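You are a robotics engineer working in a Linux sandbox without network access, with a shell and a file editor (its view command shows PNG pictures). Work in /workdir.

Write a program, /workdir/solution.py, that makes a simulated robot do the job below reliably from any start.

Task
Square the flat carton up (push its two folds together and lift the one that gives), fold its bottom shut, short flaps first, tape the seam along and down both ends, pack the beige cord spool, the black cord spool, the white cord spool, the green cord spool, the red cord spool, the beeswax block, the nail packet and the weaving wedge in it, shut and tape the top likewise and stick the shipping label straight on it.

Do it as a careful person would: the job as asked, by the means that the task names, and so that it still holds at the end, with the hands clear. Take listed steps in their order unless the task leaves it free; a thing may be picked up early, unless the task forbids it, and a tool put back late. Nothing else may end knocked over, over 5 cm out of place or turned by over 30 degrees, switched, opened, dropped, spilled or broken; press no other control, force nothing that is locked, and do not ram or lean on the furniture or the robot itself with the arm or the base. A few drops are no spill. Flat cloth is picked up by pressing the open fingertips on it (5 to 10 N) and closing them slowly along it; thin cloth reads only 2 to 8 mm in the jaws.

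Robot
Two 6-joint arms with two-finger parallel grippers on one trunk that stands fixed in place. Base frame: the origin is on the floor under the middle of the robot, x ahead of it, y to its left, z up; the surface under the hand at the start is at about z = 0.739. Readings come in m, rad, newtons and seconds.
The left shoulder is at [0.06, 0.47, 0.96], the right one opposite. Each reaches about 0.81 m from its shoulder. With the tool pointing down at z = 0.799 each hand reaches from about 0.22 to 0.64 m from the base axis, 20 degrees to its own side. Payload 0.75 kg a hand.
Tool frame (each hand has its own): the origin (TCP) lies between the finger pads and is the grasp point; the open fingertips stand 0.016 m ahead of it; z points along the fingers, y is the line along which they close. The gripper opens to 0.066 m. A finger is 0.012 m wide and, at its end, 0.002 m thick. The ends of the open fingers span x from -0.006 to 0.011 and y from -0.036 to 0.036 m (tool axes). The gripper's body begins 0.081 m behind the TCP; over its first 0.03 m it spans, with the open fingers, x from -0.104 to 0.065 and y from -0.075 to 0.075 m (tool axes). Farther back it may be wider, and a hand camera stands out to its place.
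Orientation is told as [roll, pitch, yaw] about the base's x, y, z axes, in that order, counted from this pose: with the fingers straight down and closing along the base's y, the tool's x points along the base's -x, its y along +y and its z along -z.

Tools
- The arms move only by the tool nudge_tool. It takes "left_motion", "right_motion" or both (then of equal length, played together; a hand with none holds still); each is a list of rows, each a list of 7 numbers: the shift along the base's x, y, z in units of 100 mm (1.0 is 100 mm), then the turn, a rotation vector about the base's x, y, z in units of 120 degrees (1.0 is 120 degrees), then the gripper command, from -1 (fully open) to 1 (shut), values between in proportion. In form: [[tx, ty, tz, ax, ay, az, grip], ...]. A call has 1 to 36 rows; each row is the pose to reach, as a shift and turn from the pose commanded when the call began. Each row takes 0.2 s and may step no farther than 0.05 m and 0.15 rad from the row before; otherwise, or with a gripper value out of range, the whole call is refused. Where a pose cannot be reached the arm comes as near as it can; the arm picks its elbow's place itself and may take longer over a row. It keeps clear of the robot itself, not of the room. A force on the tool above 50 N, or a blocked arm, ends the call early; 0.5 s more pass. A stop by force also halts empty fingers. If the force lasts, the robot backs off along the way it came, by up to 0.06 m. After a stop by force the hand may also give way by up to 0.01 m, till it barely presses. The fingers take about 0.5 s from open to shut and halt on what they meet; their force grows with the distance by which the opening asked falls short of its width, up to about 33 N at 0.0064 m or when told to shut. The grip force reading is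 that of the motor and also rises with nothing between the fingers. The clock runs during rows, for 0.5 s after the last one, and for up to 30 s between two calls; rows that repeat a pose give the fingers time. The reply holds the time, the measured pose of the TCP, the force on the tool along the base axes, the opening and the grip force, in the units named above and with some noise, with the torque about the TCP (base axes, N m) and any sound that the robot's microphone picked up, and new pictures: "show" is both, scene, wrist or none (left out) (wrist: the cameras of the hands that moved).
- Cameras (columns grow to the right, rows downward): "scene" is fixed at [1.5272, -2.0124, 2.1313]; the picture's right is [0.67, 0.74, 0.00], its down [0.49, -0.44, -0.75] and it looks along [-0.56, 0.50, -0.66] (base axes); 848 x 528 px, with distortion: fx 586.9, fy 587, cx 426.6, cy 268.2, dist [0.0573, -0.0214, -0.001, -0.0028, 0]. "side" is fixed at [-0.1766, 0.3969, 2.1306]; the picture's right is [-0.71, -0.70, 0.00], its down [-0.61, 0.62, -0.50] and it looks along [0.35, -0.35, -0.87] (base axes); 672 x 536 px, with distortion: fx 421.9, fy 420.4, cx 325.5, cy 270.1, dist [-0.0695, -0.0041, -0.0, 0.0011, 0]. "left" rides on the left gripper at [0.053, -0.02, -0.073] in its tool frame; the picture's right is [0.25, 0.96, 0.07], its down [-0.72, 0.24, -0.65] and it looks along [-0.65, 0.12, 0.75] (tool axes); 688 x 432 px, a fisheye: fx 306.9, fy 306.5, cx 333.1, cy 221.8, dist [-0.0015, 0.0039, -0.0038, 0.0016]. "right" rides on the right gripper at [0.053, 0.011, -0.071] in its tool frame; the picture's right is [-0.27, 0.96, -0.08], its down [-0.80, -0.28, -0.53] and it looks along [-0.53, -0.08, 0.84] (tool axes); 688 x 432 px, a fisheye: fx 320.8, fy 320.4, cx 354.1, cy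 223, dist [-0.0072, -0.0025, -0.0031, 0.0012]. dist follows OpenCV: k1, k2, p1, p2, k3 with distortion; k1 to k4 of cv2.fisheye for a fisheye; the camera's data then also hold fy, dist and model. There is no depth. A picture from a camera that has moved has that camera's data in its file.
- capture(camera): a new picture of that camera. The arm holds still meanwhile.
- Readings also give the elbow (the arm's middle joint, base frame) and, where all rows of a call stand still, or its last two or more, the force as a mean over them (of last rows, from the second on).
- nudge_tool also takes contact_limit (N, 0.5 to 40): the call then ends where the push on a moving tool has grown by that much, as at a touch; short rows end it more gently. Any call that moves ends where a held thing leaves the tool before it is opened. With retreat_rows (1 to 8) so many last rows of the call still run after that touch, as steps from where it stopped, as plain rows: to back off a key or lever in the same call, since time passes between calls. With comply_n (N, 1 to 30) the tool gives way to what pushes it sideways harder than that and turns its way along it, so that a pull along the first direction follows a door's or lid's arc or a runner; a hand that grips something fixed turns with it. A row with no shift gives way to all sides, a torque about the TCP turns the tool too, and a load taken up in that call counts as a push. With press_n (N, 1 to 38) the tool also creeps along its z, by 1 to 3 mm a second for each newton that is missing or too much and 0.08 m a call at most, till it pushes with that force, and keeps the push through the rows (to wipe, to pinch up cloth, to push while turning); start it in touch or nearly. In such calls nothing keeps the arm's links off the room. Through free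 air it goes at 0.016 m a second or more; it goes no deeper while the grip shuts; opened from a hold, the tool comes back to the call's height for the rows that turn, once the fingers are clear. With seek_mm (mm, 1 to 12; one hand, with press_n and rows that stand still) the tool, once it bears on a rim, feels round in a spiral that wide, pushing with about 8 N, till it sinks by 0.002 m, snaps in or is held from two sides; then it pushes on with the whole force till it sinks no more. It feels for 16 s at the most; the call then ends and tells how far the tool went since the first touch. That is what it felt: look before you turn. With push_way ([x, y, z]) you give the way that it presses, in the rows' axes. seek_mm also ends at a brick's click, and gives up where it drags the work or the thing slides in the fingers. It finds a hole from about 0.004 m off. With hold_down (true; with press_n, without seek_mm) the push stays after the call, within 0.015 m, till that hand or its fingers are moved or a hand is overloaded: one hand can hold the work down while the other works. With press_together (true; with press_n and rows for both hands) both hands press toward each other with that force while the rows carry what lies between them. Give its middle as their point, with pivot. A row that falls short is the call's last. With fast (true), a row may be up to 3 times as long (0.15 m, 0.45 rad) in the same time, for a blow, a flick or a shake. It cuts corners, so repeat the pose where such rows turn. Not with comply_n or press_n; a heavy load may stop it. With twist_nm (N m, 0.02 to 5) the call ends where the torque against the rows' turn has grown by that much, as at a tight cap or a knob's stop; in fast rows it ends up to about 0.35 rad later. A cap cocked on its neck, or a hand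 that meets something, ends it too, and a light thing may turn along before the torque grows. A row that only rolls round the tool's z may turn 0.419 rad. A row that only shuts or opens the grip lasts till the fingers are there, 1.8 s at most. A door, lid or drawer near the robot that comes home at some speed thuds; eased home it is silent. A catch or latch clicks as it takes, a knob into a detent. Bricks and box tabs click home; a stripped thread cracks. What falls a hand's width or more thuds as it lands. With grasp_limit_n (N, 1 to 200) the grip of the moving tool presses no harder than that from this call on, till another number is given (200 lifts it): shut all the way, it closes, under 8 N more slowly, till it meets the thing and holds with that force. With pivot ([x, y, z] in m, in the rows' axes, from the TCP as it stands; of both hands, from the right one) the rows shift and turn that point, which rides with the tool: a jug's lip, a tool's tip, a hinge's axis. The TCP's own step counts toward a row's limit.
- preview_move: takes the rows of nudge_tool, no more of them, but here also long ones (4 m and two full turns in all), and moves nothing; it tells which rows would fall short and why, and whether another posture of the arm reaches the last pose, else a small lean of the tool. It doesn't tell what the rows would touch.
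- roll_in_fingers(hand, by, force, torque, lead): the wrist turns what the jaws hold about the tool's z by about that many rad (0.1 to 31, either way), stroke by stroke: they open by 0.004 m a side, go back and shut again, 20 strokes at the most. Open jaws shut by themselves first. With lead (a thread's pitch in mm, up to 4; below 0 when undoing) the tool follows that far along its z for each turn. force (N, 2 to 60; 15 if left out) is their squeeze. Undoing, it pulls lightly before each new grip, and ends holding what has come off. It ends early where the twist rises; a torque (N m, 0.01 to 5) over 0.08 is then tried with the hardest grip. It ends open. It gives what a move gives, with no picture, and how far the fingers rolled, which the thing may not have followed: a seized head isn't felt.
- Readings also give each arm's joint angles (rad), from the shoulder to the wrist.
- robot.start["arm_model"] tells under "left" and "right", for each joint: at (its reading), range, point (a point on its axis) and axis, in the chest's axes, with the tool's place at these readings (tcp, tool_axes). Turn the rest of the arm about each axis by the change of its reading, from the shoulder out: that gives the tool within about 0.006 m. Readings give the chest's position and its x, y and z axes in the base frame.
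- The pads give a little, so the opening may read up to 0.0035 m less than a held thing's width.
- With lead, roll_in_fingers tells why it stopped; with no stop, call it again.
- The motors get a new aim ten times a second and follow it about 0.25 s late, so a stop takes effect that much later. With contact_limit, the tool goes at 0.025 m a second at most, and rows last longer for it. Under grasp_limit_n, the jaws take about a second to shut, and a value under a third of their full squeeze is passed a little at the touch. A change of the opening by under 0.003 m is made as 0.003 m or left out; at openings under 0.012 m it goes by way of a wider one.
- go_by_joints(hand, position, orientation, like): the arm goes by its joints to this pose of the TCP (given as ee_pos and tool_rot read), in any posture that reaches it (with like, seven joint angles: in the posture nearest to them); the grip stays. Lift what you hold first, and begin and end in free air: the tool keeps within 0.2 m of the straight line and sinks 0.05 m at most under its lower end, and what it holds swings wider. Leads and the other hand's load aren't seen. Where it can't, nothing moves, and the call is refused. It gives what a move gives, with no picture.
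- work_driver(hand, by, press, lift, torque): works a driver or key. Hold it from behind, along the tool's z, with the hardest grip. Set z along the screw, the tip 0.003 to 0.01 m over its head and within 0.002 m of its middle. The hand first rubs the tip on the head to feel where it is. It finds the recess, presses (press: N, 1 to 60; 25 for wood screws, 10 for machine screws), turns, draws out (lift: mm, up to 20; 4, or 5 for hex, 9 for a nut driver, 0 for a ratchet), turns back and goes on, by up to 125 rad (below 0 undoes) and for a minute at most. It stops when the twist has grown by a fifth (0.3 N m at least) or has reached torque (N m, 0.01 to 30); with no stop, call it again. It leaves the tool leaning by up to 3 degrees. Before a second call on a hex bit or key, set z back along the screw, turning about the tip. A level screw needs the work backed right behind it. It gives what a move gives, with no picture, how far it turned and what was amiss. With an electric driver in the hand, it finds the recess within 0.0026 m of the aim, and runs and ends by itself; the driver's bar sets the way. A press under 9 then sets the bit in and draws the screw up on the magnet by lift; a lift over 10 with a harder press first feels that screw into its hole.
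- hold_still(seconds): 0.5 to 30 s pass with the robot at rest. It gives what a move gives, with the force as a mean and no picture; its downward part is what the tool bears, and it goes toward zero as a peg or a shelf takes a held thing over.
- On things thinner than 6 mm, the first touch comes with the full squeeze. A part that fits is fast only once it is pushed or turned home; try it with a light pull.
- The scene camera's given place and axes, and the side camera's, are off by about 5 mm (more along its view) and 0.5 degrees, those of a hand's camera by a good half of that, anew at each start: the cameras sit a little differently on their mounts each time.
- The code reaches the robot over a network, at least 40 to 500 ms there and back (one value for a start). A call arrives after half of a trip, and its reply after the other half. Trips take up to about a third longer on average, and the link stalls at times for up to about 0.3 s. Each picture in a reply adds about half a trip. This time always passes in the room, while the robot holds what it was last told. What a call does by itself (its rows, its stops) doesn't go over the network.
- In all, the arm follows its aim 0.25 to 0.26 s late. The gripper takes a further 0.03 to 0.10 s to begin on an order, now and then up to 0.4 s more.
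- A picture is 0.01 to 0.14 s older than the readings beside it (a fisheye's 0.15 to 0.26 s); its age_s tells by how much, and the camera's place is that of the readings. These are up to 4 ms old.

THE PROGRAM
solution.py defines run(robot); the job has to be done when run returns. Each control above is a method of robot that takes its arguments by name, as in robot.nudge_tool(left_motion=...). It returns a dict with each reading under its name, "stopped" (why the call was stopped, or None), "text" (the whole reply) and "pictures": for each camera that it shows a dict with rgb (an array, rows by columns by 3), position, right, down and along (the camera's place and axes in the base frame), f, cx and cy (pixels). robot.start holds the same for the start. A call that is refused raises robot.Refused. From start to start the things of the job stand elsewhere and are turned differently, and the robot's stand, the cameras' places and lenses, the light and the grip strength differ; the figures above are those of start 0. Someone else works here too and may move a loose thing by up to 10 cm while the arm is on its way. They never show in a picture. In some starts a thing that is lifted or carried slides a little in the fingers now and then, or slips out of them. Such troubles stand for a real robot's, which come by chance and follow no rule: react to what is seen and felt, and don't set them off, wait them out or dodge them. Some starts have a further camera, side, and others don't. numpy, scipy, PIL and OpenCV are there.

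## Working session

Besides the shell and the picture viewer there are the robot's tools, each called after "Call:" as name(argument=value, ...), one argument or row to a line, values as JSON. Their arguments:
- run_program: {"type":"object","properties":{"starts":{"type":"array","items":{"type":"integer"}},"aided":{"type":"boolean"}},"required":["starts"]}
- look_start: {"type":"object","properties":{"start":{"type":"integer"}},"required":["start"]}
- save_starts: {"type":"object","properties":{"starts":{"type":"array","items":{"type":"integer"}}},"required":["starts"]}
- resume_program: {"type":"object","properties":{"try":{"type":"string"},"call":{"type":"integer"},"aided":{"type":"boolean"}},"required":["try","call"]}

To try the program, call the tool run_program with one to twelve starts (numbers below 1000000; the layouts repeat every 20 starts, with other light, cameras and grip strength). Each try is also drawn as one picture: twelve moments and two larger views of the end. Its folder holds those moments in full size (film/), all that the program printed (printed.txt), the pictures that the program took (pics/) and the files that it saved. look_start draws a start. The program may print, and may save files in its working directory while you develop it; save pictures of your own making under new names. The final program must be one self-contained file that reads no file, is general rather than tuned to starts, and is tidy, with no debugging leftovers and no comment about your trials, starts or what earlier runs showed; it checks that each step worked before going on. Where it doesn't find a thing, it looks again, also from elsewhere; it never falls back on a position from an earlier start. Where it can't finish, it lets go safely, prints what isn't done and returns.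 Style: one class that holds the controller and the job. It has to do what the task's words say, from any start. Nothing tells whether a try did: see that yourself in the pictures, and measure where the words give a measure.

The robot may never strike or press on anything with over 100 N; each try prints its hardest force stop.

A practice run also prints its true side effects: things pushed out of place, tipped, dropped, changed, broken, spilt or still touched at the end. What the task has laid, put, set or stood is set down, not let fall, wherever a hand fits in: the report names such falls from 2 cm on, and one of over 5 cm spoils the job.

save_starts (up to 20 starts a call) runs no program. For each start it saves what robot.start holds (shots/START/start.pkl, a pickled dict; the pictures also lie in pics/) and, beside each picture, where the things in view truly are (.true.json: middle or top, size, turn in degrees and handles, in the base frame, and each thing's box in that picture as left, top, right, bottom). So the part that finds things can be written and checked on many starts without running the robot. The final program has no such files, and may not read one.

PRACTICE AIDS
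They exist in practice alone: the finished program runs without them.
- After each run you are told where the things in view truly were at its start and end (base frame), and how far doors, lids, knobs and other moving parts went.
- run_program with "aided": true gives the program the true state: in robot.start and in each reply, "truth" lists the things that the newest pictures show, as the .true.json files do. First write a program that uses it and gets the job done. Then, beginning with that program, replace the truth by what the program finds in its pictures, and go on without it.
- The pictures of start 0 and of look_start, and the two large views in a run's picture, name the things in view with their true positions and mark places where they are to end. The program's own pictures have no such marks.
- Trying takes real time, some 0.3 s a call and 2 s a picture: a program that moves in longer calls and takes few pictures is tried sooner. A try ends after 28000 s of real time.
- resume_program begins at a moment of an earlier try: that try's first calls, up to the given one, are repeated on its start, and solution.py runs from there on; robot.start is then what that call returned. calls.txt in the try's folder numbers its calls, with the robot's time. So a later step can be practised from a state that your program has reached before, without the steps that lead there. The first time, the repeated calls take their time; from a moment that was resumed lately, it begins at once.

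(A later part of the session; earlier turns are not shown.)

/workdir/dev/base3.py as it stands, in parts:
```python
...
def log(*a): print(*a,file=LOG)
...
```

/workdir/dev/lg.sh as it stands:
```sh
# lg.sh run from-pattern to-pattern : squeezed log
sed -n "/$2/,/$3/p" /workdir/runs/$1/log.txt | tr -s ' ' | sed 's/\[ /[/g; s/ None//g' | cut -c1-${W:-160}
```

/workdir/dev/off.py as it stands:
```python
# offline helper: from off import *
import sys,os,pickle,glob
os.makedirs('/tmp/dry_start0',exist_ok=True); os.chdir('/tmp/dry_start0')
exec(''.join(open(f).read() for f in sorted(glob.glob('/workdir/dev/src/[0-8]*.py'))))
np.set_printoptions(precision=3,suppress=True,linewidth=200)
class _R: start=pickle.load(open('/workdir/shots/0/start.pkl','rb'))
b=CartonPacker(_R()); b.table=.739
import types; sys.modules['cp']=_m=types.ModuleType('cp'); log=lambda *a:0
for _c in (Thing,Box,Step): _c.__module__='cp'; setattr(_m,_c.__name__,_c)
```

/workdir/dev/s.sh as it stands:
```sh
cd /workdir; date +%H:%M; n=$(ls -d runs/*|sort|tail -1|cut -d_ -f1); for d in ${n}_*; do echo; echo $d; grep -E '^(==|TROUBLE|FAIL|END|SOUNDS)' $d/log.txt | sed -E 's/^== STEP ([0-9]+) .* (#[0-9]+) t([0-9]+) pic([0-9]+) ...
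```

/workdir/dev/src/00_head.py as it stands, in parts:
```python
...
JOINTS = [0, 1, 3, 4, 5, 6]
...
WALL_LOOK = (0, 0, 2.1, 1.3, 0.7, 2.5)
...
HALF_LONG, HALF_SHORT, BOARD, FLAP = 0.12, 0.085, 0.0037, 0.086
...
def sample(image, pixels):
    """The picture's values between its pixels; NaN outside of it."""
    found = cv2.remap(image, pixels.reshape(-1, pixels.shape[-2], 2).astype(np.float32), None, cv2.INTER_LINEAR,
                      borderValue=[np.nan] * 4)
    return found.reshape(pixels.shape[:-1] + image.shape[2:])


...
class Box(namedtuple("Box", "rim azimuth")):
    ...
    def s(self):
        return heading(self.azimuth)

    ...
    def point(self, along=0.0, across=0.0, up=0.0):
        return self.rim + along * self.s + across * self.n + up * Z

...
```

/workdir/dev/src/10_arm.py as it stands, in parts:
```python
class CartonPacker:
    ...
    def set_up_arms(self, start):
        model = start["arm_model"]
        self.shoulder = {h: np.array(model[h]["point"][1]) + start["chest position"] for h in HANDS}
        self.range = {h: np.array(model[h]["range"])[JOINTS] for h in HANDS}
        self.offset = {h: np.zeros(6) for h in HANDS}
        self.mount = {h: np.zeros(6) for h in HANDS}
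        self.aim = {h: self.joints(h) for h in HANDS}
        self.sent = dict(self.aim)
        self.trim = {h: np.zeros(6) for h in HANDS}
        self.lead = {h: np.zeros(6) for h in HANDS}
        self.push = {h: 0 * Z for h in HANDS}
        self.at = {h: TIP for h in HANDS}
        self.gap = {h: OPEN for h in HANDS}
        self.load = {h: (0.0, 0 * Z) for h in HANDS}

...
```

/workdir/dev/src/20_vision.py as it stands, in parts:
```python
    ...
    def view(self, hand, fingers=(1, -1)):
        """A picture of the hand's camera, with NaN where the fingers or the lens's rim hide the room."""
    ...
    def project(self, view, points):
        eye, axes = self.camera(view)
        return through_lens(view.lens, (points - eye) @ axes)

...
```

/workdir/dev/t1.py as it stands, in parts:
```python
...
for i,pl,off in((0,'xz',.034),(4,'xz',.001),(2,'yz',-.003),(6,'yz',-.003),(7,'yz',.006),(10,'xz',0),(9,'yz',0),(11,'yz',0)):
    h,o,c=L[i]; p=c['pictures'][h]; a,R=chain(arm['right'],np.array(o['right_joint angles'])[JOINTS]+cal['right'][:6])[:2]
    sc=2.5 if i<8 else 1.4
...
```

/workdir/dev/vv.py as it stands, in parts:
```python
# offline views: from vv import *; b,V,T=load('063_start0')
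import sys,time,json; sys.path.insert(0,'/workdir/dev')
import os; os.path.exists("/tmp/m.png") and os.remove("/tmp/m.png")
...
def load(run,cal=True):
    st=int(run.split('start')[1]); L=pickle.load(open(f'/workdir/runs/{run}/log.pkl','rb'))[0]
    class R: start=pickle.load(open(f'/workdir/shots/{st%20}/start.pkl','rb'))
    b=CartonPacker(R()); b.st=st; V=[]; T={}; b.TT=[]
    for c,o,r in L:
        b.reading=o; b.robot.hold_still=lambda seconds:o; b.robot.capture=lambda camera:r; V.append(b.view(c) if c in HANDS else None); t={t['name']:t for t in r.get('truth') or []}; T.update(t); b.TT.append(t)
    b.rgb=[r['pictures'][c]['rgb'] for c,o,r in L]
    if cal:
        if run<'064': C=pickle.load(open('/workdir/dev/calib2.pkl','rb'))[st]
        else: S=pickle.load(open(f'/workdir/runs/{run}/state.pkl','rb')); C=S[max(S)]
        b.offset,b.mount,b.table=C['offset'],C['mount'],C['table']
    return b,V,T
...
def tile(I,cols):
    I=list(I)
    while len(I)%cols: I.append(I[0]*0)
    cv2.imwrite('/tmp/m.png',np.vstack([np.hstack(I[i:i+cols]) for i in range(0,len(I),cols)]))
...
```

Call:
run_program(
  starts=[20,21,23,24,26,28],
  aided=true,
)

```text
start 20: the program ran to its end; ended at 1305 s after 479 calls; force stops 0; side effects: none; picture: runs/069_start20/film.png
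truly, at the start (base frame, m): flat carton middle [0.435, 0.1, 0.741], turned -93.0 degrees; beige cord spool middle [0.423, 0.411, 0.761], turned -72.0 degrees; flat carton inside top [0.39, 0.102, 0.828], turned -93.0 degrees; black cord spool middle [0.318, 0.325, 0.761], turned -52.0 degrees; white cord spool middle [0.34, 0.416, 0.761], turned 34.0 degrees; green cord spool middle [0.618, 0.433, 0.761], turned 58.0 degrees; red cord spool middle [0.554, 0.403, 0.761], turned 98.0 degrees; beeswax block middle [0.501, 0.32, 0.751], turned -81.0 degrees; nail packet middle [0.411, 0.338, 0.755], turned -13.0 degrees; weaving wedge middle [0.619, 0.325, 0.749], turned -83.0 degrees; shipping label middle [0.565, -0.292, 0.814], turned -93.0 degrees; flat carton back bottom flap middle [0.332, -0.065, 0.751], turned to 0.0 degrees (shut 90.0, open 0.0); flat carton back wall middle [0.426, -0.07, 0.751], turned to 178.0 degrees (shut 90.0, open 0.0); flat carton front bottom flap middle [0.341, 0.105, 0.741], turned to 0.0 degrees (shut 90.0, open 0.0); flat carton left bottom flap middle [0.347, 0.14, 0.748], turned to 0.0 degrees (shut 90.0, open 0.0); flat carton back top flap middle [0.52, -0.075, 0.751], turned to 0.0 degrees (shut 90.0, open 0.0)
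truly, at the end (base frame, m): flat carton middle [0.293, -0.033, 0.876], turned -31.0 degrees; beige cord spool middle [0.423, 0.411, 0.761], turned -72.0 degrees; flat carton inside top [0.338, 0.041, 0.92], turned -31.0 degrees; black cord spool middle [0.318, 0.325, 0.761], turned -52.0 degrees; white cord spool middle [0.34, 0.416, 0.761], turned 34.0 degrees; green cord spool middle [0.618, 0.433, 0.761], turned 58.0 degrees; red cord spool middle [0.554, 0.403, 0.761], turned 98.0 degrees; beeswax block middle [0.501, 0.32, 0.751], turned -81.0 degrees; nail packet middle [0.411, 0.338, 0.755], turned -13.0 degrees; weaving wedge middle [0.619, 0.325, 0.749], turned -83.0 degrees; shipping label middle [0.565, -0.292, 0.814], turned -93.0 degrees; red tape gun middle [0.409, -0.4, 0.768], turned 6.0 degrees; flat carton back bottom flap middle [0.388, 0.112, 0.969], turned to 1.3 degrees (shut 90.0, open 0.0); label feeder middle [0.591, -0.294, 0.777], turned -93.0 degrees; flat carton back wall middle [0.388, 0.112, 0.875], turned to 92.3 degrees (shut 90.0, open 0.0); flat carton left bottom flap middle [0.268, 0.082, 0.942], turned to 62.5 degrees (shut 90.0, open 0.0)
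truly, parts that move: flat carton back bottom flap turns from 90 (shut) to 0 (open) degrees: 0 at the start, 0 to 1.9 on the way, 1.3 at the end; flat carton back wall turns from 90 (shut) to 0 (open) degrees: 178 at the start, 45 to 178 on the way, 92.3 at the end; flat carton front bottom flap turns from 90 (shut) to 0 (open) degrees: 0 at the start, -1.8 to 0.1 on the way, -1.4 at the end; flat carton left bottom flap turns from 90 (shut) to 0 (open) degrees: 0 at the start, 0 to 105.6 on the way, 62.5 at the end; flat carton back top flap turns from 90 (shut) to 0 (open) degrees: 0 at the start, 0 to 0 on the way, 0 at the end; flat carton left wall turns from 90 (shut) to 0 (open) degrees: 2 at the start, 2 to 135 on the way, 87.7 at the end; flat carton right bottom flap turns from 90 (shut) to 0 (open) degrees: -0 at the start, -0 to 4.1 on the way, 3.5 at the end; flat carton front top flap turns from 90 (shut) to 0 (open) degrees: 0 at the start, 0 to 0 on the way, 0 at the end

start 21: the program ran to its end; ended at 3115 s after 1190 calls; force stops 0; side effects: none; picture: runs/069_start21/film.png
truly, at the start (base frame, m): flat carton middle [0.407, 0.149, 0.74], turned -83.0 degrees; beige cord spool middle [0.403, 0.549, 0.758], turned -68.0 degrees; flat carton inside top [0.363, 0.143, 0.826], turned -83.0 degrees; black cord spool middle [0.303, 0.372, 0.758], turned -58.0 degrees; white cord spool middle [0.389, 0.441, 0.758], turned -18.0 degrees; green cord spool middle [0.403, 0.374, 0.758], turned 76.0 degrees; red cord spool middle [0.668, 0.443, 0.758], turned 150.0 degrees; beeswax block middle [0.477, 0.328, 0.75], turned -76.0 degrees; nail packet middle [0.533, 0.479, 0.754], turned -126.0 degrees; weaving wedge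 middle [0.568, 0.336, 0.748], turned -125.0 degrees; shipping label middle [0.706, -0.262, 0.813], turned -66.0 degrees; flat carton back bottom flap middle [0.335, -0.031, 0.749], turned to 0.0 degrees (shut 90.0, open 0.0); flat carton front bottom flap middle [0.314, 0.137, 0.74], turned to 0.0 degrees (shut 90.0, open 0.0); flat carton left bottom flap middle [0.314, 0.173, 0.747], turned to 0.0 degrees (shut 90.0, open 0.0); flat carton back wall middle [0.428, -0.02, 0.749], turned to 178.0 degrees (shut 90.0, open 0.0); flat carton left wall middle [0.403, 0.184, 0.747], turned to 2.0 degrees (shut 90.0, open 0.0)
truly, at the end (base frame, m): flat carton middle [0.464, 0.019, 0.79], turned -68.0 degrees; flat carton inside top [0.383, -0.012, 0.746], turned -68.0 degrees; black cord spool middle [0.428, 0.019, 0.763], turned -114.0 degrees; white cord spool middle [0.396, 0.087, 0.765], turned -86.0 degrees; green cord spool middle [0.459, -0.077, 0.765], turned 87.0 degrees; red cord spool middle [0.372, -0.108, 0.765], turned 152.0 degrees; beeswax block middle [0.408, -0.045, 0.757], turned -70.0 degrees; nail packet middle [0.35, -0.02, 0.759], turned 110.0 degrees; weaving wedge middle [0.347, -0.022, 0.784], turned 113.0 degrees; shipping label middle [0.706, -0.262, 0.813], turned -66.0 degrees; red tape gun middle [0.466, -0.37, 0.767], turned 10.0 degrees; flat carton right wall middle [0.428, -0.127, 0.79], turned to 89.4 degrees (shut 90.0, open 0.0); flat carton right top flap middle [0.412, -0.087, 0.837], turned to 90.0 degrees (shut 90.0, open 0.0)
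truly, parts that move: flat carton back bottom flap turns from 90 (shut) to 0 (open) degrees: 0 at the start, 0 to 90.3 on the way, 90 at the end; flat carton front bottom flap turns from 90 (shut) to 0 (open) degrees: 0 at the start, 0 to 90.3 on the way, 90 at the end; flat carton left bottom flap turns from 90 (shut) to 0 (open) degrees: 0 at the start, 0 to 99.8 on the way, 89.7 at the end; flat carton back wall turns from 90 (shut) to 0 (open) degrees: 178 at the start, 45 to 178 on the way, 90.6 at the end; flat carton left wall turns from 90 (shut) to 0 (open) degrees: 2 at the start, 2 to 135 on the way, 89.4 at the end; flat carton right bottom flap turns from 90 (shut) to 0 (open) degrees: -0 at the start, -0 to 98.7 on the way, 89.7 at the end; flat carton back top flap turns from 90 (shut) to 0 (open) degrees: 0 at the start, 0 to 90.3 on the way, 90.2 at the end; flat carton front top flap turns from 90 (shut) to 0 (open) degrees: 0 at the start, 0 to 90.3 on the way, 90.2 at the end

start 23: the program ran to its end; ended at 1764 s after 719 calls; force stops 0; side effects: mo carton front top is still touched; mo gun is still touched; picture: runs/069_start23/film.png
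truly, at the start (base frame, m): flat carton middle [0.458, 0.104, 0.744], turned -97.0 degrees; beige cord spool middle [0.557, 0.399, 0.763], turned -100.0 degrees; flat carton inside top [0.414, 0.11, 0.831], turned -97.0 degrees; black cord spool middle [0.459, 0.385, 0.763], turned -62.0 degrees; white cord spool middle [0.329, 0.388, 0.763], turned 26.0 degrees; green cord spool middle [0.421, 0.277, 0.763], turned 36.0 degrees; red cord spool middle [0.537, 0.479, 0.763], turned 126.0 degrees; beeswax block middle [0.622, 0.322, 0.754], turned 97.0 degrees; nail packet middle [0.423, 0.511, 0.758], turned 27.0 degrees; weaving wedge middle [0.517, 0.281, 0.753], turned 91.0 degrees; shipping label middle [0.635, -0.277, 0.818], turned -101.0 degrees; flat carton back bottom flap middle [0.343, -0.052, 0.754], turned to 0.0 degrees (shut 90.0, open 0.0); flat carton back wall middle [0.436, -0.064, 0.754], turned to 178.0 degrees (shut 90.0, open 0.0); flat carton front bottom flap middle [0.365, 0.116, 0.744], turned to 0.0 degrees (shut 90.0, open 0.0); flat carton left bottom flap middle [0.373, 0.15, 0.751], turned to 0.0 degrees (shut 90.0, open 0.0); flat carton back top flap middle [0.529, -0.076, 0.754], turned to 0.0 degrees (shut 90.0, open 0.0)
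truly, at the end (base frame, m): flat carton middle [0.484, 0.094, 0.795], turned -75.0 degrees; beige cord spool middle [0.425, 0.167, 0.77], turned -121.0 degrees; flat carton inside top [0.4, 0.071, 0.75], turned -75.0 degrees; black cord spool middle [0.467, -0.006, 0.77], turned -95.0 degrees; white cord spool middle [0.337, 0.147, 0.77], turned -35.0 degrees; green cord spool middle [0.381, -0.024, 0.77], turned 14.0 degrees; red cord spool middle [0.444, 0.097, 0.768], turned 53.0 degrees; beeswax block middle [0.417, 0.03, 0.761], turned 104.0 degrees; nail packet middle [0.361, 0.062, 0.765], turned -80.0 degrees; weaving wedge middle [0.36, 0.061, 0.792], turned 102.0 degrees; shipping label middle [0.635, -0.277, 0.818], turned -101.0 degrees; flat carton front top flap middle [0.442, 0.083, 0.847], turned to 88.4 degrees (shut 90.0, open 0.0); red tape gun middle [0.252, 0.147, 1.054], turned -3.0 degrees; flat carton left top flap middle [0.38, 0.146, 0.842], turned to 89.7 degrees (shut 90.0, open 0.0); flat carton right top flap middle [0.42, -0.006, 0.842], turned to 89.6 degrees (shut 90.0, open 0.0); flat carton back top flap middle [0.321, 0.047, 0.889], turned to 5.9 degrees (shut 90.0, open 0.0)
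truly, parts that move: flat carton back bottom flap turns from 90 (shut) to 0 (open) degrees: 0 at the start, 0 to 90.3 on the way, 90 at the end; flat carton back wall turns from 90 (shut) to 0 (open) degrees: 178 at the start, 45 to 178 on the way, 91.1 at the end; flat carton front bottom flap turns from 90 (shut) to 0 (open) degrees: 0 at the start, 0 to 90.3 on the way, 90 at the end; flat carton left bottom flap turns from 90 (shut) to 0 (open) degrees: 0 at the start, 0 to 98.9 on the way, 89.7 at the end; flat carton back top flap turns from 90 (shut) to 0 (open) degrees: 0 at the start, -21.7 to 90.3 on the way, 5.9 at the end; flat carton left wall turns from 90 (shut) to 0 (open) degrees: 2 at the start, 2 to 135 on the way, 88.9 at the end; flat carton right bottom flap turns from 90 (shut) to 0 (open) degrees: -0 at the start, -0 to 99.5 on the way, 89.7 at the end; flat carton front top flap turns from 90 (shut) to 0 (open) degrees: 0 at the start, 0 to 90.3 on the way, 88.4 at the end

start 24: the program ran to its end; ended at 671 s after 253 calls; force stops 0; side effects: none; picture: runs/069_start24/film.png
truly, at the start (base frame, m): flat carton middle [0.46, 0.073, 0.732], turned -108.0 degrees; beige cord spool middle [0.586, 0.422, 0.753], turned -78.0 degrees; flat carton inside top [0.417, 0.087, 0.819], turned -108.0 degrees; black cord spool middle [0.453, 0.315, 0.753], turned -35.0 degrees; white cord spool middle [0.36, 0.3, 0.753], turned 12.0 degrees; green cord spool middle [0.477, 0.423, 0.753], turned 86.0 degrees; red cord spool middle [0.365, 0.484, 0.753], turned 112.0 degrees; beeswax block middle [0.697, 0.434, 0.743], turned 111.0 degrees; nail packet middle [0.56, 0.25, 0.745], turned 82.0 degrees; weaving wedge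 middle [0.647, 0.249, 0.741], turned -84.0 degrees; shipping label middle [0.68, -0.277, 0.806], turned -112.0 degrees; flat carton back bottom flap middle [0.318, -0.059, 0.742], turned to 0.0 degrees (shut 90.0, open 0.0); flat carton back wall middle [0.407, -0.088, 0.742], turned to 178.0 degrees (shut 90.0, open 0.0); flat carton front bottom flap middle [0.37, 0.102, 0.732], turned to 0.0 degrees (shut 90.0, open 0.0); flat carton left bottom flap middle [0.385, 0.134, 0.739], turned to 0.0 degrees (shut 90.0, open 0.0); flat carton left wall middle [0.47, 0.107, 0.739], turned to 2.0 degrees (shut 90.0, open 0.0)
truly, at the end (base frame, m): flat carton middle [0.383, -0.081, 0.732], turned -92.0 degrees; beige cord spool middle [0.586, 0.422, 0.753], turned -78.0 degrees; flat carton inside top [0.339, -0.08, 0.819], turned -92.0 degrees; black cord spool middle [0.453, 0.315, 0.753], turned -35.0 degrees; white cord spool middle [0.36, 0.3, 0.753], turned 12.0 degrees; green cord spool middle [0.477, 0.423, 0.753], turned 86.0 degrees; red cord spool middle [0.365, 0.484, 0.753], turned 112.0 degrees; beeswax block middle [0.697, 0.434, 0.743], turned 111.0 degrees; nail packet middle [0.56, 0.25, 0.745], turned 82.0 degrees; weaving wedge middle [0.647, 0.249, 0.741], turned -84.0 degrees; shipping label middle [0.68, -0.277, 0.806], turned -112.0 degrees; red tape gun middle [0.455, -0.447, 0.76], turned -11.0 degrees; flat carton right wall middle [0.377, -0.284, 0.754], turned to 14.9 degrees (shut 90.0, open 0.0); flat carton back wall middle [0.378, -0.245, 0.78], turned to 165.1 degrees (shut 90.0, open 0.0); flat carton right bottom flap middle [0.287, -0.281, 0.754], turned to -0.0 degrees (shut 90.0, open 0.0); flat carton right top flap middle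 [0.467, -0.287, 0.754], turned to 0.1 degrees (shut 90.0, open 0.0)
truly, parts that move: flat carton back bottom flap turns from 90 (shut) to 0 (open) degrees: 0 at the start, 0 to 0.2 on the way, 0.2 at the end; flat carton back wall turns from 90 (shut) to 0 (open) degrees: 178 at the start, 88.9 to 178 on the way, 165.1 at the end; flat carton front bottom flap turns from 90 (shut) to 0 (open) degrees: 0 at the start, 0 to 0 on the way, 0 at the end; flat carton left bottom flap turns from 90 (shut) to 0 (open) degrees: 0 at the start, 0 to 0.3 on the way, 0.2 at the end; flat carton left wall turns from 90 (shut) to 0 (open) degrees: 2 at the start, 2 to 91.1 on the way, 14.9 at the end; flat carton right bottom flap turns from 90 (shut) to 0 (open) degrees: -0 at the start, -0 to -0 on the way, -0 at the end; flat carton back top flap turns from 90 (shut) to 0 (open) degrees: 0 at the start, 0 to 0.1 on the way, 0.1 at the end; flat carton front top flap turns from 90 (shut) to 0 (open) degrees: 0 at the start, 0 to 0.8 on the way, 0.8 at the end

start 26: the program ran to its end; ended at 1804 s after 718 calls; force stops 0; side effects: none; picture: runs/069_start26/film.png
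truly, at the start (base frame, m): flat carton middle [0.43, 0.1, 0.745], turned -98.0 degrees; beige cord spool middle [0.445, 0.257, 0.766], turned -73.0 degrees; flat carton inside top [0.386, 0.106, 0.832], turned -98.0 degrees; black cord spool middle [0.634, 0.379, 0.766], turned -57.0 degrees; white cord spool middle [0.326, 0.384, 0.766], turned -23.0 degrees; green cord spool middle [0.354, 0.302, 0.766], turned 70.0 degrees; red cord spool middle [0.39, 0.479, 0.766], turned 118.0 degrees; beeswax block middle [0.536, 0.261, 0.755], turned -103.0 degrees; nail packet middle [0.502, 0.405, 0.759], turned -1.0 degrees; weaving wedge middle [0.615, 0.241, 0.754], turned -91.0 degrees; shipping label middle [0.483, -0.301, 0.818], turned -101.0 degrees; flat carton back bottom flap middle [0.314, -0.056, 0.755], turned to 0.0 degrees (shut 90.0, open 0.0); flat carton back wall middle [0.407, -0.068, 0.755], turned to 178.0 degrees (shut 90.0, open 0.0); flat carton right bottom flap middle [0.314, -0.091, 0.748], turned to -0.0 degrees (shut 90.0, open 0.0); flat carton front bottom flap middle [0.337, 0.113, 0.745], turned to 0.0 degrees (shut 90.0, open 0.0); flat carton back top flap middle [0.5, -0.081, 0.755], turned to 0.0 degrees (shut 90.0, open 0.0)
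truly, at the end (base frame, m): beige cord spool middle [0.376, -0.122, 0.773], turned -90.0 degrees; flat carton inside top [0.391, -0.022, 0.751], turned -70.0 degrees; black cord spool middle [0.46, -0.087, 0.773], turned -110.0 degrees; white cord spool middle [0.31, 0.046, 0.773], turned -47.0 degrees; nail packet middle [0.348, -0.033, 0.764], turned -70.0 degrees; shipping label middle [0.357, -0.037, 0.848], turned 20.0 degrees; flat carton left top flap middle [0.363, 0.052, 0.843], turned to 89.9 degrees (shut 90.0, open 0.0); flat carton back top flap middle [0.35, -0.037, 0.846], turned to 90.2 degrees (shut 90.0, open 0.0); flat carton right top flap middle [0.418, -0.096, 0.843], turned to 89.9 degrees (shut 90.0, open 0.0); flat carton left wall middle [0.348, 0.092, 0.796], turned to 89.7 degrees (shut 90.0, open 0.0); flat carton back wall middle [0.309, -0.052, 0.796], turned to 90.3 degrees (shut 90.0, open 0.0); flat carton front top flap middle [0.431, -0.007, 0.846], turned to 90.2 degrees (shut 90.0, open 0.0); flat carton right wall middle [0.433, -0.136, 0.796], turned to 89.7 degrees (shut 90.0, open 0.0)
truly, parts that move: flat carton back bottom flap turns from 90 (shut) to 0 (open) degrees: 0 at the start, 0 to 90.3 on the way, 90 at the end; flat carton back wall turns from 90 (shut) to 0 (open) degrees: 178 at the start, 45 to 178 on the way, 90.3 at the end; flat carton right bottom flap turns from 90 (shut) to 0 (open) degrees: -0 at the start, -0 to 96.9 on the way, 89.7 at the end; flat carton front bottom flap turns from 90 (shut) to 0 (open) degrees: 0 at the start, 0 to 90.3 on the way, 90 at the end; flat carton back top flap turns from 90 (shut) to 0 (open) degrees: 0 at the start, 0 to 90.3 on the way, 90.2 at the end; flat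 carton left bottom flap turns from 90 (shut) to 0 (open) degrees: 0 at the start, -0.1 to 96.8 on the way, 89.7 at the end; flat carton left wall turns from 90 (shut) to 0 (open) degrees: 2 at the start, 2 to 135 on the way, 89.7 at the end; flat carton front top flap turns from 90 (shut) to 0 (open) degrees: 0 at the start, 0 to 90.3 on the way, 90.2 at the end

start 28: the program ran to its end; ended at 2533 s after 957 calls; force stops 0; side effects: none; picture: runs/069_start28/film.png
truly, at the start (base frame, m): flat carton middle [0.463, 0.072, 0.745], turned -94.0 degrees; beige cord spool middle [0.38, 0.378, 0.765], turned -79.0 degrees; flat carton inside top [0.418, 0.075, 0.832], turned -94.0 degrees; black cord spool middle [0.419, 0.291, 0.765], turned -77.0 degrees; white cord spool middle [0.471, 0.347, 0.765], turned 3.0 degrees; green cord spool middle [0.537, 0.357, 0.765], turned 58.0 degrees; red cord spool middle [0.346, 0.288, 0.765], turned 77.0 degrees; beeswax block middle [0.549, 0.279, 0.756], turned -104.0 degrees; nail packet middle [0.673, 0.354, 0.758], turned -81.0 degrees; weaving wedge middle [0.638, 0.232, 0.753], turned -122.0 degrees; shipping label middle [0.582, -0.324, 0.819], turned -94.0 degrees; flat carton back bottom flap middle [0.356, -0.09, 0.755], turned to 0.0 degrees (shut 90.0, open 0.0); flat carton right bottom flap middle [0.357, -0.126, 0.748], turned to -0.0 degrees (shut 90.0, open 0.0); flat carton back wall middle [0.45, -0.098, 0.755], turned to 178.0 degrees (shut 90.0, open 0.0); flat carton front bottom flap middle [0.369, 0.079, 0.745], turned to 0.0 degrees (shut 90.0, open 0.0); flat carton left bottom flap middle [0.376, 0.114, 0.752], turned to 0.0 degrees (shut 90.0, open 0.0)
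truly, at the end (base frame, m): beige cord spool middle [0.384, -0.115, 0.772], turned -110.0 degrees; flat carton inside top [0.394, -0.02, 0.751], turned -70.0 degrees; black cord spool middle [0.471, -0.086, 0.772], turned -9.0 degrees; white cord spool middle [0.322, 0.046, 0.772], turned -66.0 degrees; red cord spool middle [0.451, 0.006, 0.769], turned 35.0 degrees; beeswax block middle [0.415, -0.057, 0.763], turned -71.0 degrees; nail packet middle [0.361, -0.03, 0.764], turned -74.0 degrees; weaving wedge middle [0.357, -0.035, 0.788], turned 109.0 degrees; shipping label middle [0.357, -0.04, 0.848], turned 21.0 degrees; flat carton back top flap middle [0.354, -0.037, 0.846], turned to 90.2 degrees (shut 90.0, open 0.0); flat carton left top flap middle [0.367, 0.053, 0.843], turned to 89.9 degrees (shut 90.0, open 0.0); flat carton right top flap middle [0.421, -0.095, 0.843], turned to 89.9 degrees (shut 90.0, open 0.0); flat carton left wall middle [0.352, 0.093, 0.796], turned to 89.5 degrees (shut 90.0, open 0.0); flat carton back wall middle [0.313, -0.052, 0.796], turned to 90.5 degrees (shut 90.0, open 0.0); flat carton front top flap middle [0.435, -0.005, 0.846], turned to 90.2 degrees (shut 90.0, open 0.0); flat carton right wall middle [0.436, -0.135, 0.796], turned to 89.5 degrees (shut 90.0, open 0.0)
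truly, parts that move: flat carton back bottom flap turns from 90 (shut) to 0 (open) degrees: 0 at the start, 0 to 90.3 on the way, 90 at the end; flat carton right bottom flap turns from 90 (shut) to 0 (open) degrees: -0 at the start, -0 to 97.9 on the way, 89.7 at the end; flat carton back wall turns from 90 (shut) to 0 (open) degrees: 178 at the start, 45 to 178 on the way, 90.5 at the end; flat carton front bottom flap turns from 90 (shut) to 0 (open) degrees: 0 at the start, 0 to 90.3 on the way, 90 at the end; flat carton left bottom flap turns from 90 (shut) to 0 (open) degrees: 0 at the start, 0 to 98.4 on the way, 89.7 at the end; flat carton left wall turns from 90 (shut) to 0 (open) degrees: 2 at the start, 2 to 135 on the way, 89.5 at the end; flat carton back top flap turns from 90 (shut) to 0 (open) degrees: 0 at the start, 0 to 90.3 on the way, 90.2 at the end; flat carton right wall turns from 90 (shut) to 0 (open) degrees: 2 at the start, 2 to 135 on the way, 89.5 at the end
```

```bash
cd /workdir; cp -r dev/src dev/old/src069; sh dev/s.sh | sed 's/Trouble//g; s/ [0-9][0-9][0-9][0-9]* / /g'
```

```text
17:31

runs/069_start20
S0#1p0 S1#90p26 S2#125p28 S3#155p32 TROUBLE #216 tape tape_seam lay_tape the tape does not stick to the wall TROUBLE #297 tape tape_seam lay_tape the tape does not stick to the wall TROUBLE #378 tape tape_seam lay_tape the tape does not stick to the wall TROUBLE #459 tape tape_seam lay_tape the tape does not stick to the wall END 
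runs/069_start21
S0#1p0 S1#90p26 S2#125p28 S3#155p32 SOUNDS r snaprrrrrr snaprrrr snap TROUBLE #279 tape the tape does not run along the seam and down both ends SOUNDS rr snaprrrrrrrrr snap S4#414p84 S5#454p92 S6#493p100 S7#510p102 S8#527p104 S9#544p106 S10#561p108 S11#578p110 S12#595p112 S13#612p114 S14#659p122 SOUNDS rrrrrr snaprrr snapr snap TROUBLE #781 tape the tape does not run along the seam and down both ends SOUNDS rrrrrrrrrrr snap TROUBLE #915 tape the tape does not run along the seam and down both ends SOUNDS rrrrrrrrrrrr snap TROUBLE #1047 tape the tape does not run along the seam and down both ends SOUNDS rrrrrrrrrr snap TROUBLE #1180 tape the tape does not run along the seam and down both ends END 
runs/069_start23
S0#1p0 S1#90p26 S2#127p28 S3#157p32 TROUBLE #230 tape tape_seam lay_tape the tape does not stick to the wall SOUNDS rrrrrrrrrrrr snap S4#375p74 S5#414p82 S6#452p90 S7#469p92 S8#486p94 S9#503p96 S10#520p98 S11#537p100 S12#554p102 S13#571p104 S14#618p112 TROUBLE #691 tape tape_seam lay_tape the tape does not stick to the wall TROUBLE #698 withdraw return_gun gun_steps "the tape guns place is out of reach" TROUBLE #705 withdraw return_gun gun_steps "the tape guns place is out of reach" TROUBLE #712 withdraw return_gun gun_steps "the tape guns place is out of reach" END 
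runs/069_start24
S0#1p0 S1#90p26 TROUBLE #112 square_up crack_open both stopped in row 5 left hand: the arm was blocked; the commanded pose is now the measured one S2#165p32 TROUBLE #177 fold bring find_box the carton is not to be seen TROUBLE #199 fold bring find_box the carton is not to be seen TROUBLE #221 fold bring find_box the carton is not to be seen TROUBLE #243 fold bring find_box the carton is not to be seen END 
runs/069_start26
S0#1p0 S1#90p26 S2#125p28 S3#155p32 SOUNDS rrrr snaprrrrrr snap S4#281p58 S5#320p66 S6#339p68 S7#356p70 TROUBLE #363 pack pick move stopped in row 5 left hand: the held thing left the tool; the commanded pose is now the measured one S8#423p83 S9#440p85 S10#457p87 S11#474p89 S12#491p91 S13#508p93 S14#555p101 SOUNDS rrrrrrrrrrr snap S15#680p127 END 
runs/069_start28
S0#1p0 S1#90p26 S2#125p28 S3#155p32 SOUNDS rrrrrrrrrrrr snap TROUBLE #278 tape the tape does not run along the seam and down both ends SOUNDS rrrrrrrrr snap TROUBLE #413 tape the tape does not run along the seam and down both ends SOUNDS rrrrrrrrrr snap S4#550p110 S5#589p118 S6#627p126 S7#644p128 S8#661p130 S9#678p132 S10#695p134 S11#712p136 S12#729p138 S13#746p140 S14#793p148 SOUNDS rrrrrrrrrrr snapr snap S15#919p174 END 
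```

```bash
cd /workdir && W=140 sh dev/lg.sh 069_start20 'STEP 3' 'TROUBLE #297' | grep -v TEXT | head -48
```

```text
== STEP 3 tape the bottom #155 t461 pic32
box [0.311, 0.017, 120.961, 86.189, 27.633, -1.864, 4.458, 2.869] 0.82
#167 L650 l [-1 -1 0] r [0 0 0] 90 [0.313, 0.022, 0.92] -58.0 bB=2 fB=-2 lB=27 rB=4 rW=86
box [0.386, 0.001, 146.331, 83.965, 24.965, 0.049, 5.474, 2.586] 0.86
#184 L650 l [0 -1 1] r [1 0 0] 90 [0.382, 0.008, 0.92] -33.0 bB=2 bW=96 fB=-1 lB=27 rB=4
#186 L1034 l [-5 5 -23] r [1 0 0] 90 [0.336, 0.043, 0.92] -33.0 bB=1 bW=92 fB=-2 lB=80 rB=4
gun at [0.367 -0.425 5.656] 0.93
hover [0.37 -0.424 5.546] 0.81
gun [2. 2. -0.] [-2. -4. 0.] 0.74
#209 aim [-166 0 40] miss [3 0 -1] true [-239 9 38] piv,tw [-4 -1] tilt 4 0 
#210 (-38,) aim [-156 0 -36] miss [2 1 1] true [-232 -3 -37] piv,tw [-4 -1] tilt 0 0 
#211 (-38, 3) aim [-136 0 -36] miss [14 2 -9] true [-200 -2 -46] piv,tw [-4 -1] tilt -1 0 
#212 (-38, 5) aim [-128 0 -36] miss [27 5 -5] true [-178 1 -43] piv,tw [-4 -1] tilt -1 0 
#213 (-38, 6.5) aim [-128 0 -36] miss [32 4 -5] true [-174 3 -43] piv,tw [-4 -1] tilt -1 0 
#214 (-38, 8) aim [-128 0 -36] miss [40 7 -2] true [-165 4 -41] piv,tw [-4 -1] tilt -1 0 
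#215 (-38, 10) aim [-128 0 -36] miss [50 8 -2] true [-156 7 -41] piv,tw [-4 -1] tilt -1 0 
#216 (-38, 12) aim [-128 0 -36] miss [61 7 -3] true [-145 6 -43] piv,tw [-4 -1] tilt -1 0 
TROUBLE #216 [('tape', 1057), ('tape_seam', 1039), ('lay_tape', 1008)] Trouble('the tape does not stick to the wall')
gun [1. 1. 0.] [-2. -4. 0.] 0.39
#223 aim [-66 7 -9] miss [-1 0 -7] true [-145 6 -19] piv,tw [-4 -1] tilt -2 0 
box [0.334, 0.042, 146.606, 88.047, 81.478, -0.161, 85.418, 3.427] 0.79
#248 L650 l [0 1 -2] r [1 -2 0] 90 [0.335, 0.044, 0.92] -32.0 bB=1 bW=92 fB=-2 lB=48 rB=4
box [0.388, 0.001, 147.451, 85.36, 15.945, -1.612, 4.806, 2.465] 0.81
#265 L650 l [-1 0 0] r [1 0 -1] 90 [0.386, 0.007, 0.92] -32.0 bB=1 bW=94 fB=-2 lB=47 rB=4
#267 L1034 l [-4 5 -24] r [1 0 -1] 90 [0.368, 0.021, 0.92] -32.0 bB=1 bW=92 fB=-2 lB=100 lW=88
gun at [0.368 -0.428 8.16 ] 0.93
hover [0.37 -0.428 8.169] 0.85
gun [6. 1. 2.] [-0. -5. 1.] 0.53
#290 aim [-166 0 40] miss [0 1 0] true [-205 22 38] piv,tw [-7 -1] tilt 7 0 
#291 (-38,) aim [-156 0 -36] miss [-3 1 1] true [-202 5 -37] piv,tw [-7 -1] tilt 3 0 
#292 (-38, 3) aim [-136 0 -36] miss [15 2 -7] true [-164 8 -46] piv,tw [-8 -1] tilt 2 0 
#293 (-38, 5) aim [-128 0 -36] miss [26 4 -5] true [-145 10 -44] piv,tw [-8 -1] tilt 2 0 
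#294 (-38, 6.5) aim [-128 0 -36] miss [30 5 -4] true [-142 11 -44] piv,tw [-8 -1] tilt 2 0 
#295 (-38, 8) aim [-128 0 -36] miss [31 4 -7] true [-141 9 -45] piv,tw [-8 -1] tilt 2 0 
#296 (-38, 10) aim [-128 0 -36] miss [52 7 -4] true [-141 8 -42] piv,tw [-7 -1] tilt 2 0 
#297 (-38, 12) aim [-128 0 -36] miss [59 8 -3] true [-142 10 -41] piv,tw [-7 -1] tilt 2 0 
TROUBLE #297 [('tape', 1057), ('tape_seam', 1039), ('lay_tape', 1008)] Trouble('the tape does not stick to the wall')
```

```bash
cd /workdir && for s in 21 23 26 28; do echo; echo $s; grep -B1 '^tab' runs/069_start$s/log.txt | grep -v '^--' | awk '/^tab/{printf "(%.2f %.2f %.2f) ",$2,$3,$4;next}{printf "| "}'; done; echo; grep -B2 '^tab' runs/069_start2[18]/log.txt | grep box | cut -c17-
```

```text
21
| (0.27 0.62 0.27) (0.28 0.27 0.28) | (0.27 0.62 0.26) (0.28 0.42 0.27) | (0.26 0.56 0.26) (0.26 0.29 0.24) | (0.26 0.55 0.26) (0.27 0.28 0.25) | (0.26 0.56 0.26) (0.27 0.29 0.24) | (0.26 0.56 0.26) (0.26 0.29 0.25) 
23
| (0.24 0.58 0.25) (0.21 0.47 0.21) 
26
| (0.25 0.62 0.25) (0.27 0.44 0.28) | (0.25 0.33 0.24) (0.27 0.48 0.26) 
28
| (0.25 0.26 0.24) (0.28 0.56 0.27) | (0.25 0.26 0.24) (0.28 0.55 0.27) | (0.25 0.55 0.24) (0.27 0.55 0.28) | (0.24 0.51 0.23) (0.27 0.53 0.27) 
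/log.txt-box [0.391, -0.016, 110.855, 88.352, 89.491, 87.211, 89.557, 87.231] 0.83
/log.txt-box [0.392, -0.016, 110.977, 88.253, 89.429, 87.372, 89.441, 87.838] 0.81
/log.txt-box [0.39, -0.018, 111.377, 90.289, 90.211, 87.516, 89.987, 87.448] 0.92
/log.txt-box [0.39, -0.019, 111.039, 90.372, 89.506, 87.166, 89.57, 87.349] 0.93
/log.txt-box [0.39, -0.019, 111.025, 90.227, 89.816, 87.959, 89.876, 87.609] 0.93
/log.txt-box [0.39, -0.019, 111.356, 89.859, 89.615, 87.025, 89.93, 87.46] 0.93
/log.txt-box [0.389, -0.015, 109.32, 89.246, 89.511, 86.984, 89.602, 85.985] 0.86
/log.txt-box [0.39, -0.016, 109.533, 89.076, 89.359, 86.83, 89.53, 85.699] 0.85
/log.txt-box [0.39, -0.016, 109.72, 88.95, 89.684, 86.991, 89.688, 85.826] 0.85
/log.txt-box [0.389, -0.017, 109.801, 89.901, 86.026, 82.992, 86.062, 83.591] 0.94
```

```bash
cd /workdir && W=140 sh dev/lg.sh 069_start20 'STEP 2' 'STEP 3'; W=140 sh dev/lg.sh 069_start26 'STEP 2' 'STEP 3' | head -5; cat > dev/tc.py <<'E'
# unwrapped tape views at every wall check of the runs given
import sys; sys.path.insert(0,'/workdir/dev')
from vv import *
import re,warnings; warnings.simplefilter('ignore'); I=[]
for run in sys.argv[1:]:
  for run in sorted(glob.glob('/workdir/runs/'+run)):
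    run=run.split('/')[-1]; L=pickle.load(open(f'/workdir/runs/{run}/log.pkl','rb'))[0]; S=pickle.load(open(f'/workdir/runs/{run}/state.pkl','rb')); C=S[max(S)]
    b.offset,b.mount,b.table=C['offset'],C['mount'],C['table']; b.shoulder=C['shoulder']
    def V(i):
        c,o,r=L[i]; b.reading=o; b.robot.hold_still=lambda seconds:o; b.robot.capture=lambda camera:r; return b.view(c)
    for p,(c,o,r) in enumerate(L):
        if c!='right' or abs(np.array(o['right_joint angles'])[JOINTS]+b.offset[c]-WALL_LOOK).max()>.06: continue
        box=[s['box'] for s in S.values() if s['reading']['time']==o['time']][0]; vs=[V(i) for i in range(p-5,p+1)]; rows=[]
        for e,v in((1,[vs[4]]),(0,vs[:4]),(-1,[vs[5]])):
            Q=[(e*.1237,-u) for u in np.arange(0,.07,.002)[::-e]] if e else [(a,BOARD) for a in np.arange(.12,-.12,-.002)]
            P=np.array([[box.point(a,c,u) for c in np.arange(-.08,.081,.002)] for a,u in Q]); rows.append(np.nanmedian([sample(x.colour,b.project(x,P)) for x in v],0))
        im=np.nan_to_num(np.vstack(rows)).astype('u1')[...,::-1].copy(); cv2.putText(im,run.split('start')[1]+'bt'[int(box.rim[2]<.88)],(0,60),0,.35,(255,255,255),1); im[:,-1]=0; I.append(im)
tile(I,min(len(I),14))
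E
python3 dev/tc.py '069*'
```

```text
== STEP 2 fold the bottom #125 t349 pic28
box [0.384, -0.021, 119.838, 87.254, -0.25, 0.674, 1.47, 1.466] 0.81
#137 L650 l [2 -1 -2] r [0 0 0] 90 [0.387, -0.016, 0.92] -60.0 rW=88
#142 L834 l [0 1 -2] r [0 0 -1] 90 [0.362, 0.035, 0.92] -59.0 bW=93 rB=4 rW=87
#145 L841 l [0 1 -1] r [0 -3 -8] 90 [0.362, 0.036, 0.92] -59.0 bW=93 rB=4 rW=87
#146 L842 l [1 0 -4] r [0 -2 -10] 90 [0.362, 0.036, 0.92] -59.0 lB=28 rB=4 rW=87
#147 L843 l [1 0 -4] r [-2 -1 -12] 90 [0.363, 0.048, 0.92] -56.0 rB=4 rW=86
#150 L850 l [44 31 31] r [-2 -1 -14] 90 [0.351, 0.049, 0.92] -52.0 bB=2 bW=96 rB=4 rW=84
#151 L851 l [15 8 27] r [0 0 3] 91 [0.317, 0.032, 0.918] -54.0 bB=2 bW=98 fB=-2 lB=28 rB=4
#152 L852 l [32 8 76] r [0 0 3] 91 [0.315, 0.026, 0.918] -57.0 bB=2 bW=98 lB=28 rB=4 rW=82
#153 L853 l [32 8 76] r [0 0 3] 91 [0.315, 0.026, 0.918] -57.0 bB=2 bW=98 lB=27 rB=4 rW=82
#154 L854 l [1 2 -3] r [0 0 3] 90 [0.313, 0.022, 0.92] -58.0 bB=2 bW=94 fB=-2 lB=27 rB=4
== STEP 3 tape the bottom #155 t461 pic32
== STEP 2 fold the bottom #125 t324 pic28
box [0.382, -0.02, 118.551, 89.256, -0.717, 1.783, 0.381, -0.063] 0.8
#137 L650 l [0 1 0] r [0 0 -3] 90 [0.381, -0.024, 0.924] -62.0 fB=1
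#142 L834 l [1 0 2] r [3 1 2] 90 [0.381, -0.023, 0.924] -62.0 bW=91 lB=97 rB=97 rW=89
#145 L841 l [4 1 3] r [-1 3 1] 90 [0.385, -0.021, 0.924] -62.0 bW=91 fB=40 lB=96 rB=96
```

View /tmp/m.png

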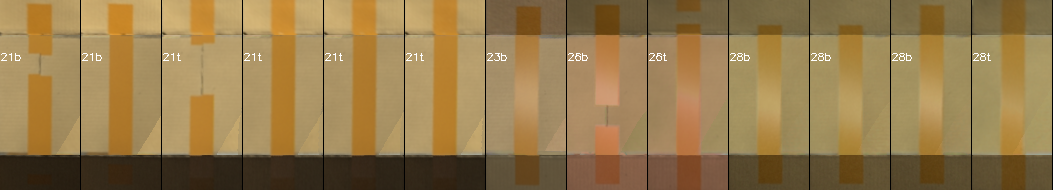

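```bash
cd /workdir && cat > dev/tl.py <<'E'
# tl.py run k : compact roller log of the k-th taping
import sys,re
for a in sys.argv[1:]:
    run,k=a.split(':'); t=open(f'/workdir/runs/{run}/log.txt').read().split('\nhover')[int(k)+1].split('SOUNDS')[0].split('TROUBLE')[0]; print(a)
    for l in t.split('\n'):
        l=re.sub(r'\[ ','[',re.sub(' +',' ',l))
        if l.startswith('gun'): print(l)
        m=re.match(r'#(\d+) (\(.*\))? ?aim \[(\S+) \S+ (\S+)\] miss (\[.*\]) true (\[.*\]) piv,tw (\[.*\]) tilt (\S+) (\d+) ?(\w*)',l)
        if m: g=m.groups(); print(g[0],(g[1] or '').replace(' ',''),g[2],g[3],'m'+g[4],'t'+g[5],g[6],'r'+g[8],'S'*(len(g[9])//4))
E
python3 dev/tl.py 069_start21:0 069_start26:0 069_start21:2
```

```text
069_start21:0
gun [0. -0. 1.] [-2. -3. -0.] 0.8
209  -166 40 m[1 1 2] t[-174 19 41] [-4 -1] r0 
210 (-38,) -156 -36 m[0 0 1] t[-164 10 -36] [-4 -1] r0 
211 (-38,3) -136 -36 m[5 0 -9] t[-140 9 -47] [-3 -2] r0 
212 (-38,5) -131 -36 m[3 0 -9] t[-138 16 -50] [-6 -3] r0 
213 (-38,6.5) -131 -36 m[4 0 -9] t[-138 16 -50] [-6 -3] r1 
214 (-38,6.5) -131 4 m[5 1 -14] t[-139 19 -15] [-7 -3] r1 
215 (-38,6.5) -131 8 m[5 1 -13] t[-138 21 -10] [-7 -3] r1 
216 (-38,6.5) -131 12 m[5 1 -14] t[-138 19 -8] [-7 -4] r1 
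217 (-38,6.5) -131 16 m[12 3 -4] t[-131 21 7] [-7 -3] r1 
218 (-28,0,7) -104 12 m[5 -1 -2] t[-106 15 10] [-6 -1] r2 S
219 (14,0,7) -104 12 m[6 -1 -3] t[-100 13 12] [-6 0] r3 S
220 (14,1,7) -50 9 m[-1 -2 0] t[-54 13 12] [-7 0] r5 S
222 (16,1,7) 30 9 m[0 0 0] t[27 16 12] [-6 0] r7 S
223 (24,1,7) 112 9 m[0 0 1] t[108 15 12] [-6 -1] r8 SS
224 (58,) 146 -16 m[4 0 -1] t[149 14 -14] [-6 -1] r9 SS
225 (58,-3) 136 -16 m[0 1 -10] t[133 16 -23] [-6 -1] r9 SS
226 (58,-5) 135 -16 m[-1 1 -10] t[135 15 -24] [-6 0] r9 SS
227 (58,-6.5) 135 -16 m[-3 2 -10] t[134 13 -27] [-6 1] r9 SS
228 (58,-8) 135 -16 m[-8 2 -11] t[134 13 -32] [-6 3] r10 SS
229 (58,-8,1) 135 -42 m[-10 2 -6] t[134 13 -55] [-6 4] r11 SS
230 (48,-8) 135 -42 m[-13 2 -10] t[135 13 -60] [-6 5] r11 SSS
231 (25,) 166 60 m[1 1 -5] t[179 13 54] [-6 5] r11 SSS
069_start26:0
gun [6. 1. 7.] [-1. -9. 2.] 0.63
208  -166 40 m[1 1 -1] t[-168 40 38] [-9 -1] r0 
209 (-38,) -156 -36 m[-1 0 -1] t[-167 6 -39] [-10 -1] r0 
210 (-38,3) -136 -36 m[8 0 -7] t[-137 5 -45] [-9 -1] r0 
211 (-38,5) -128 -36 m[3 1 -9] t[-137 7 -50] [-10 -2] r0 
212 (-38,6.5) -128 -36 m[2 0 -11] t[-137 4 -54] [-9 -2] r1 
213 (-38,6.5) -128 4 m[4 1 -12] t[-137 6 -15] [-9 -3] r1 
214 (-38,6.5) -128 8 m[5 1 -12] t[-137 6 -11] [-10 -3] r1 
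215 (-38,6.5) -128 12 m[5 1 -11] t[-137 6 -6] [-10 -3] r1 
216 (-38,6.5) -128 16 m[34 8 3] t[-107 12 9] [-9 -3] r2 
217 (-28,0,7) -104 12 m[8 -2 1] t[-107 9 9] [-11 -1] r3 
218 (14,0,7) -104 12 m[0 -2 -8] t[-112 7 10] [-10 0] r3 
219 (14,1,7) -50 4 m[-4 -1 1] t[-65 5 11] [-9 -1] r4 
221 (16,1,7) 30 4 m[-5 1 1] t[15 6 11] [-9 -1] r5 S
222 (24,1,7) 112 4 m[-2 -1 -1] t[99 4 11] [-9 -2] r7 S
223 (58,) 146 -16 m[4 -2 -1] t[146 2 -5] [-8 -2] r8 S
224 (58,-3) 136 -16 m[3 -1 -10] t[136 4 -14] [-8 -1] r8 S
225 (58,-5) 139 -16 m[-2 0 -4] t[136 7 -12] [-8 0] r8 S
226 (58,-6.5) 139 -16 m[-2 0 -4] t[135 8 -12] [-9 0] r8 S
227 (58,-8) 139 -16 m[-10 3 -4] t[135 8 -20] [-8 4] r8 S
228 (58,-10) 139 -16 m[-16 4 -4] t[136 6 -28] [-7 7] r9 S
229 (58,-10,1) 139 -42 m[-19 3 -4] t[137 8 -57] [-7 9] r10 S
230 (48,-10) 139 -42 m[-23 4 -11] t[140 8 -63] [-7 10] r10 SS
231 (25,) 166 60 m[1 0 -4] t[194 3 55] [-8 10] r10 SS
069_start21:2
gun [1. -0. 2.] [-2. -4. -0.] 0.8
713  -166 40 m[1 2 2] t[-173 17 44] [-4 -1] r11 SS
714 (-38,) -156 -36 m[-2 1 1] t[-166 3 -35] [-3 -1] r0 
715 (-38,3) -136 -36 m[7 0 -7] t[-138 5 -45] [-4 -2] r0 
716 (-38,5) -129 -36 m[1 -2 -9] t[-139 6 -49] [-5 -3] r0 
717 (-38,6.5) -129 -36 m[2 -1 -10] t[-139 8 -52] [-6 -3] r1 
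718 (-38,6.5) -129 4 m[5 -3 -16] t[-139 10 -20] [-7 -4] r2 
719 (-38,6.5) -129 8 m[5 -2 -15] t[-139 8 -14] [-6 -4] r2 
720 (-38,6.5) -129 12 m[4 0 -14] t[-139 12 -10] [-7 -4] r2 
721 (-38,6.5) -129 16 m[11 2 -5] t[-132 12 3] [-6 -4] r2 
722 (-28,0,7) -104 12 m[-19 -5 -8] t[-134 6 3] [-7 -2] r3 
723 (14,0,7) -104 12 m[-20 -9 -13] t[-133 3 3] [-8 -2] r3 
724 (14,1,7) -50 4 m[-38 -9 -10] t[-130 3 4] [-9 -12] r3 
726 (16,1,7) 30 4 m[1 -2 -4] t[-34 11 12] [-9 -15] r5 
727 (24,1,7) 112 4 m[5 -5 -10] t[54 8 11] [-9 -15] r6 
728 (58,) 146 -16 m[12 1 -2] t[136 13 -16] [-9 -1] r7 S
729 (58,-3) 136 -16 m[13 -1 -11] t[135 8 -38] [-8 3] r8 S
730 (58,-5) 144 -16 m[4 1 -8] t[136 10 -34] [-8 4] r8 S
731 (58,-5,1) 144 -42 m[3 1 -7] t[134 10 -59] [-8 4] r10 SS
732 (48,-5) 144 -42 m[0 -1 -12] t[134 10 -64] [-9 4] r10 SSS
733 (25,) 166 60 m[0 1 -5] t[160 11 48] [-8 4] r10 SSS
```

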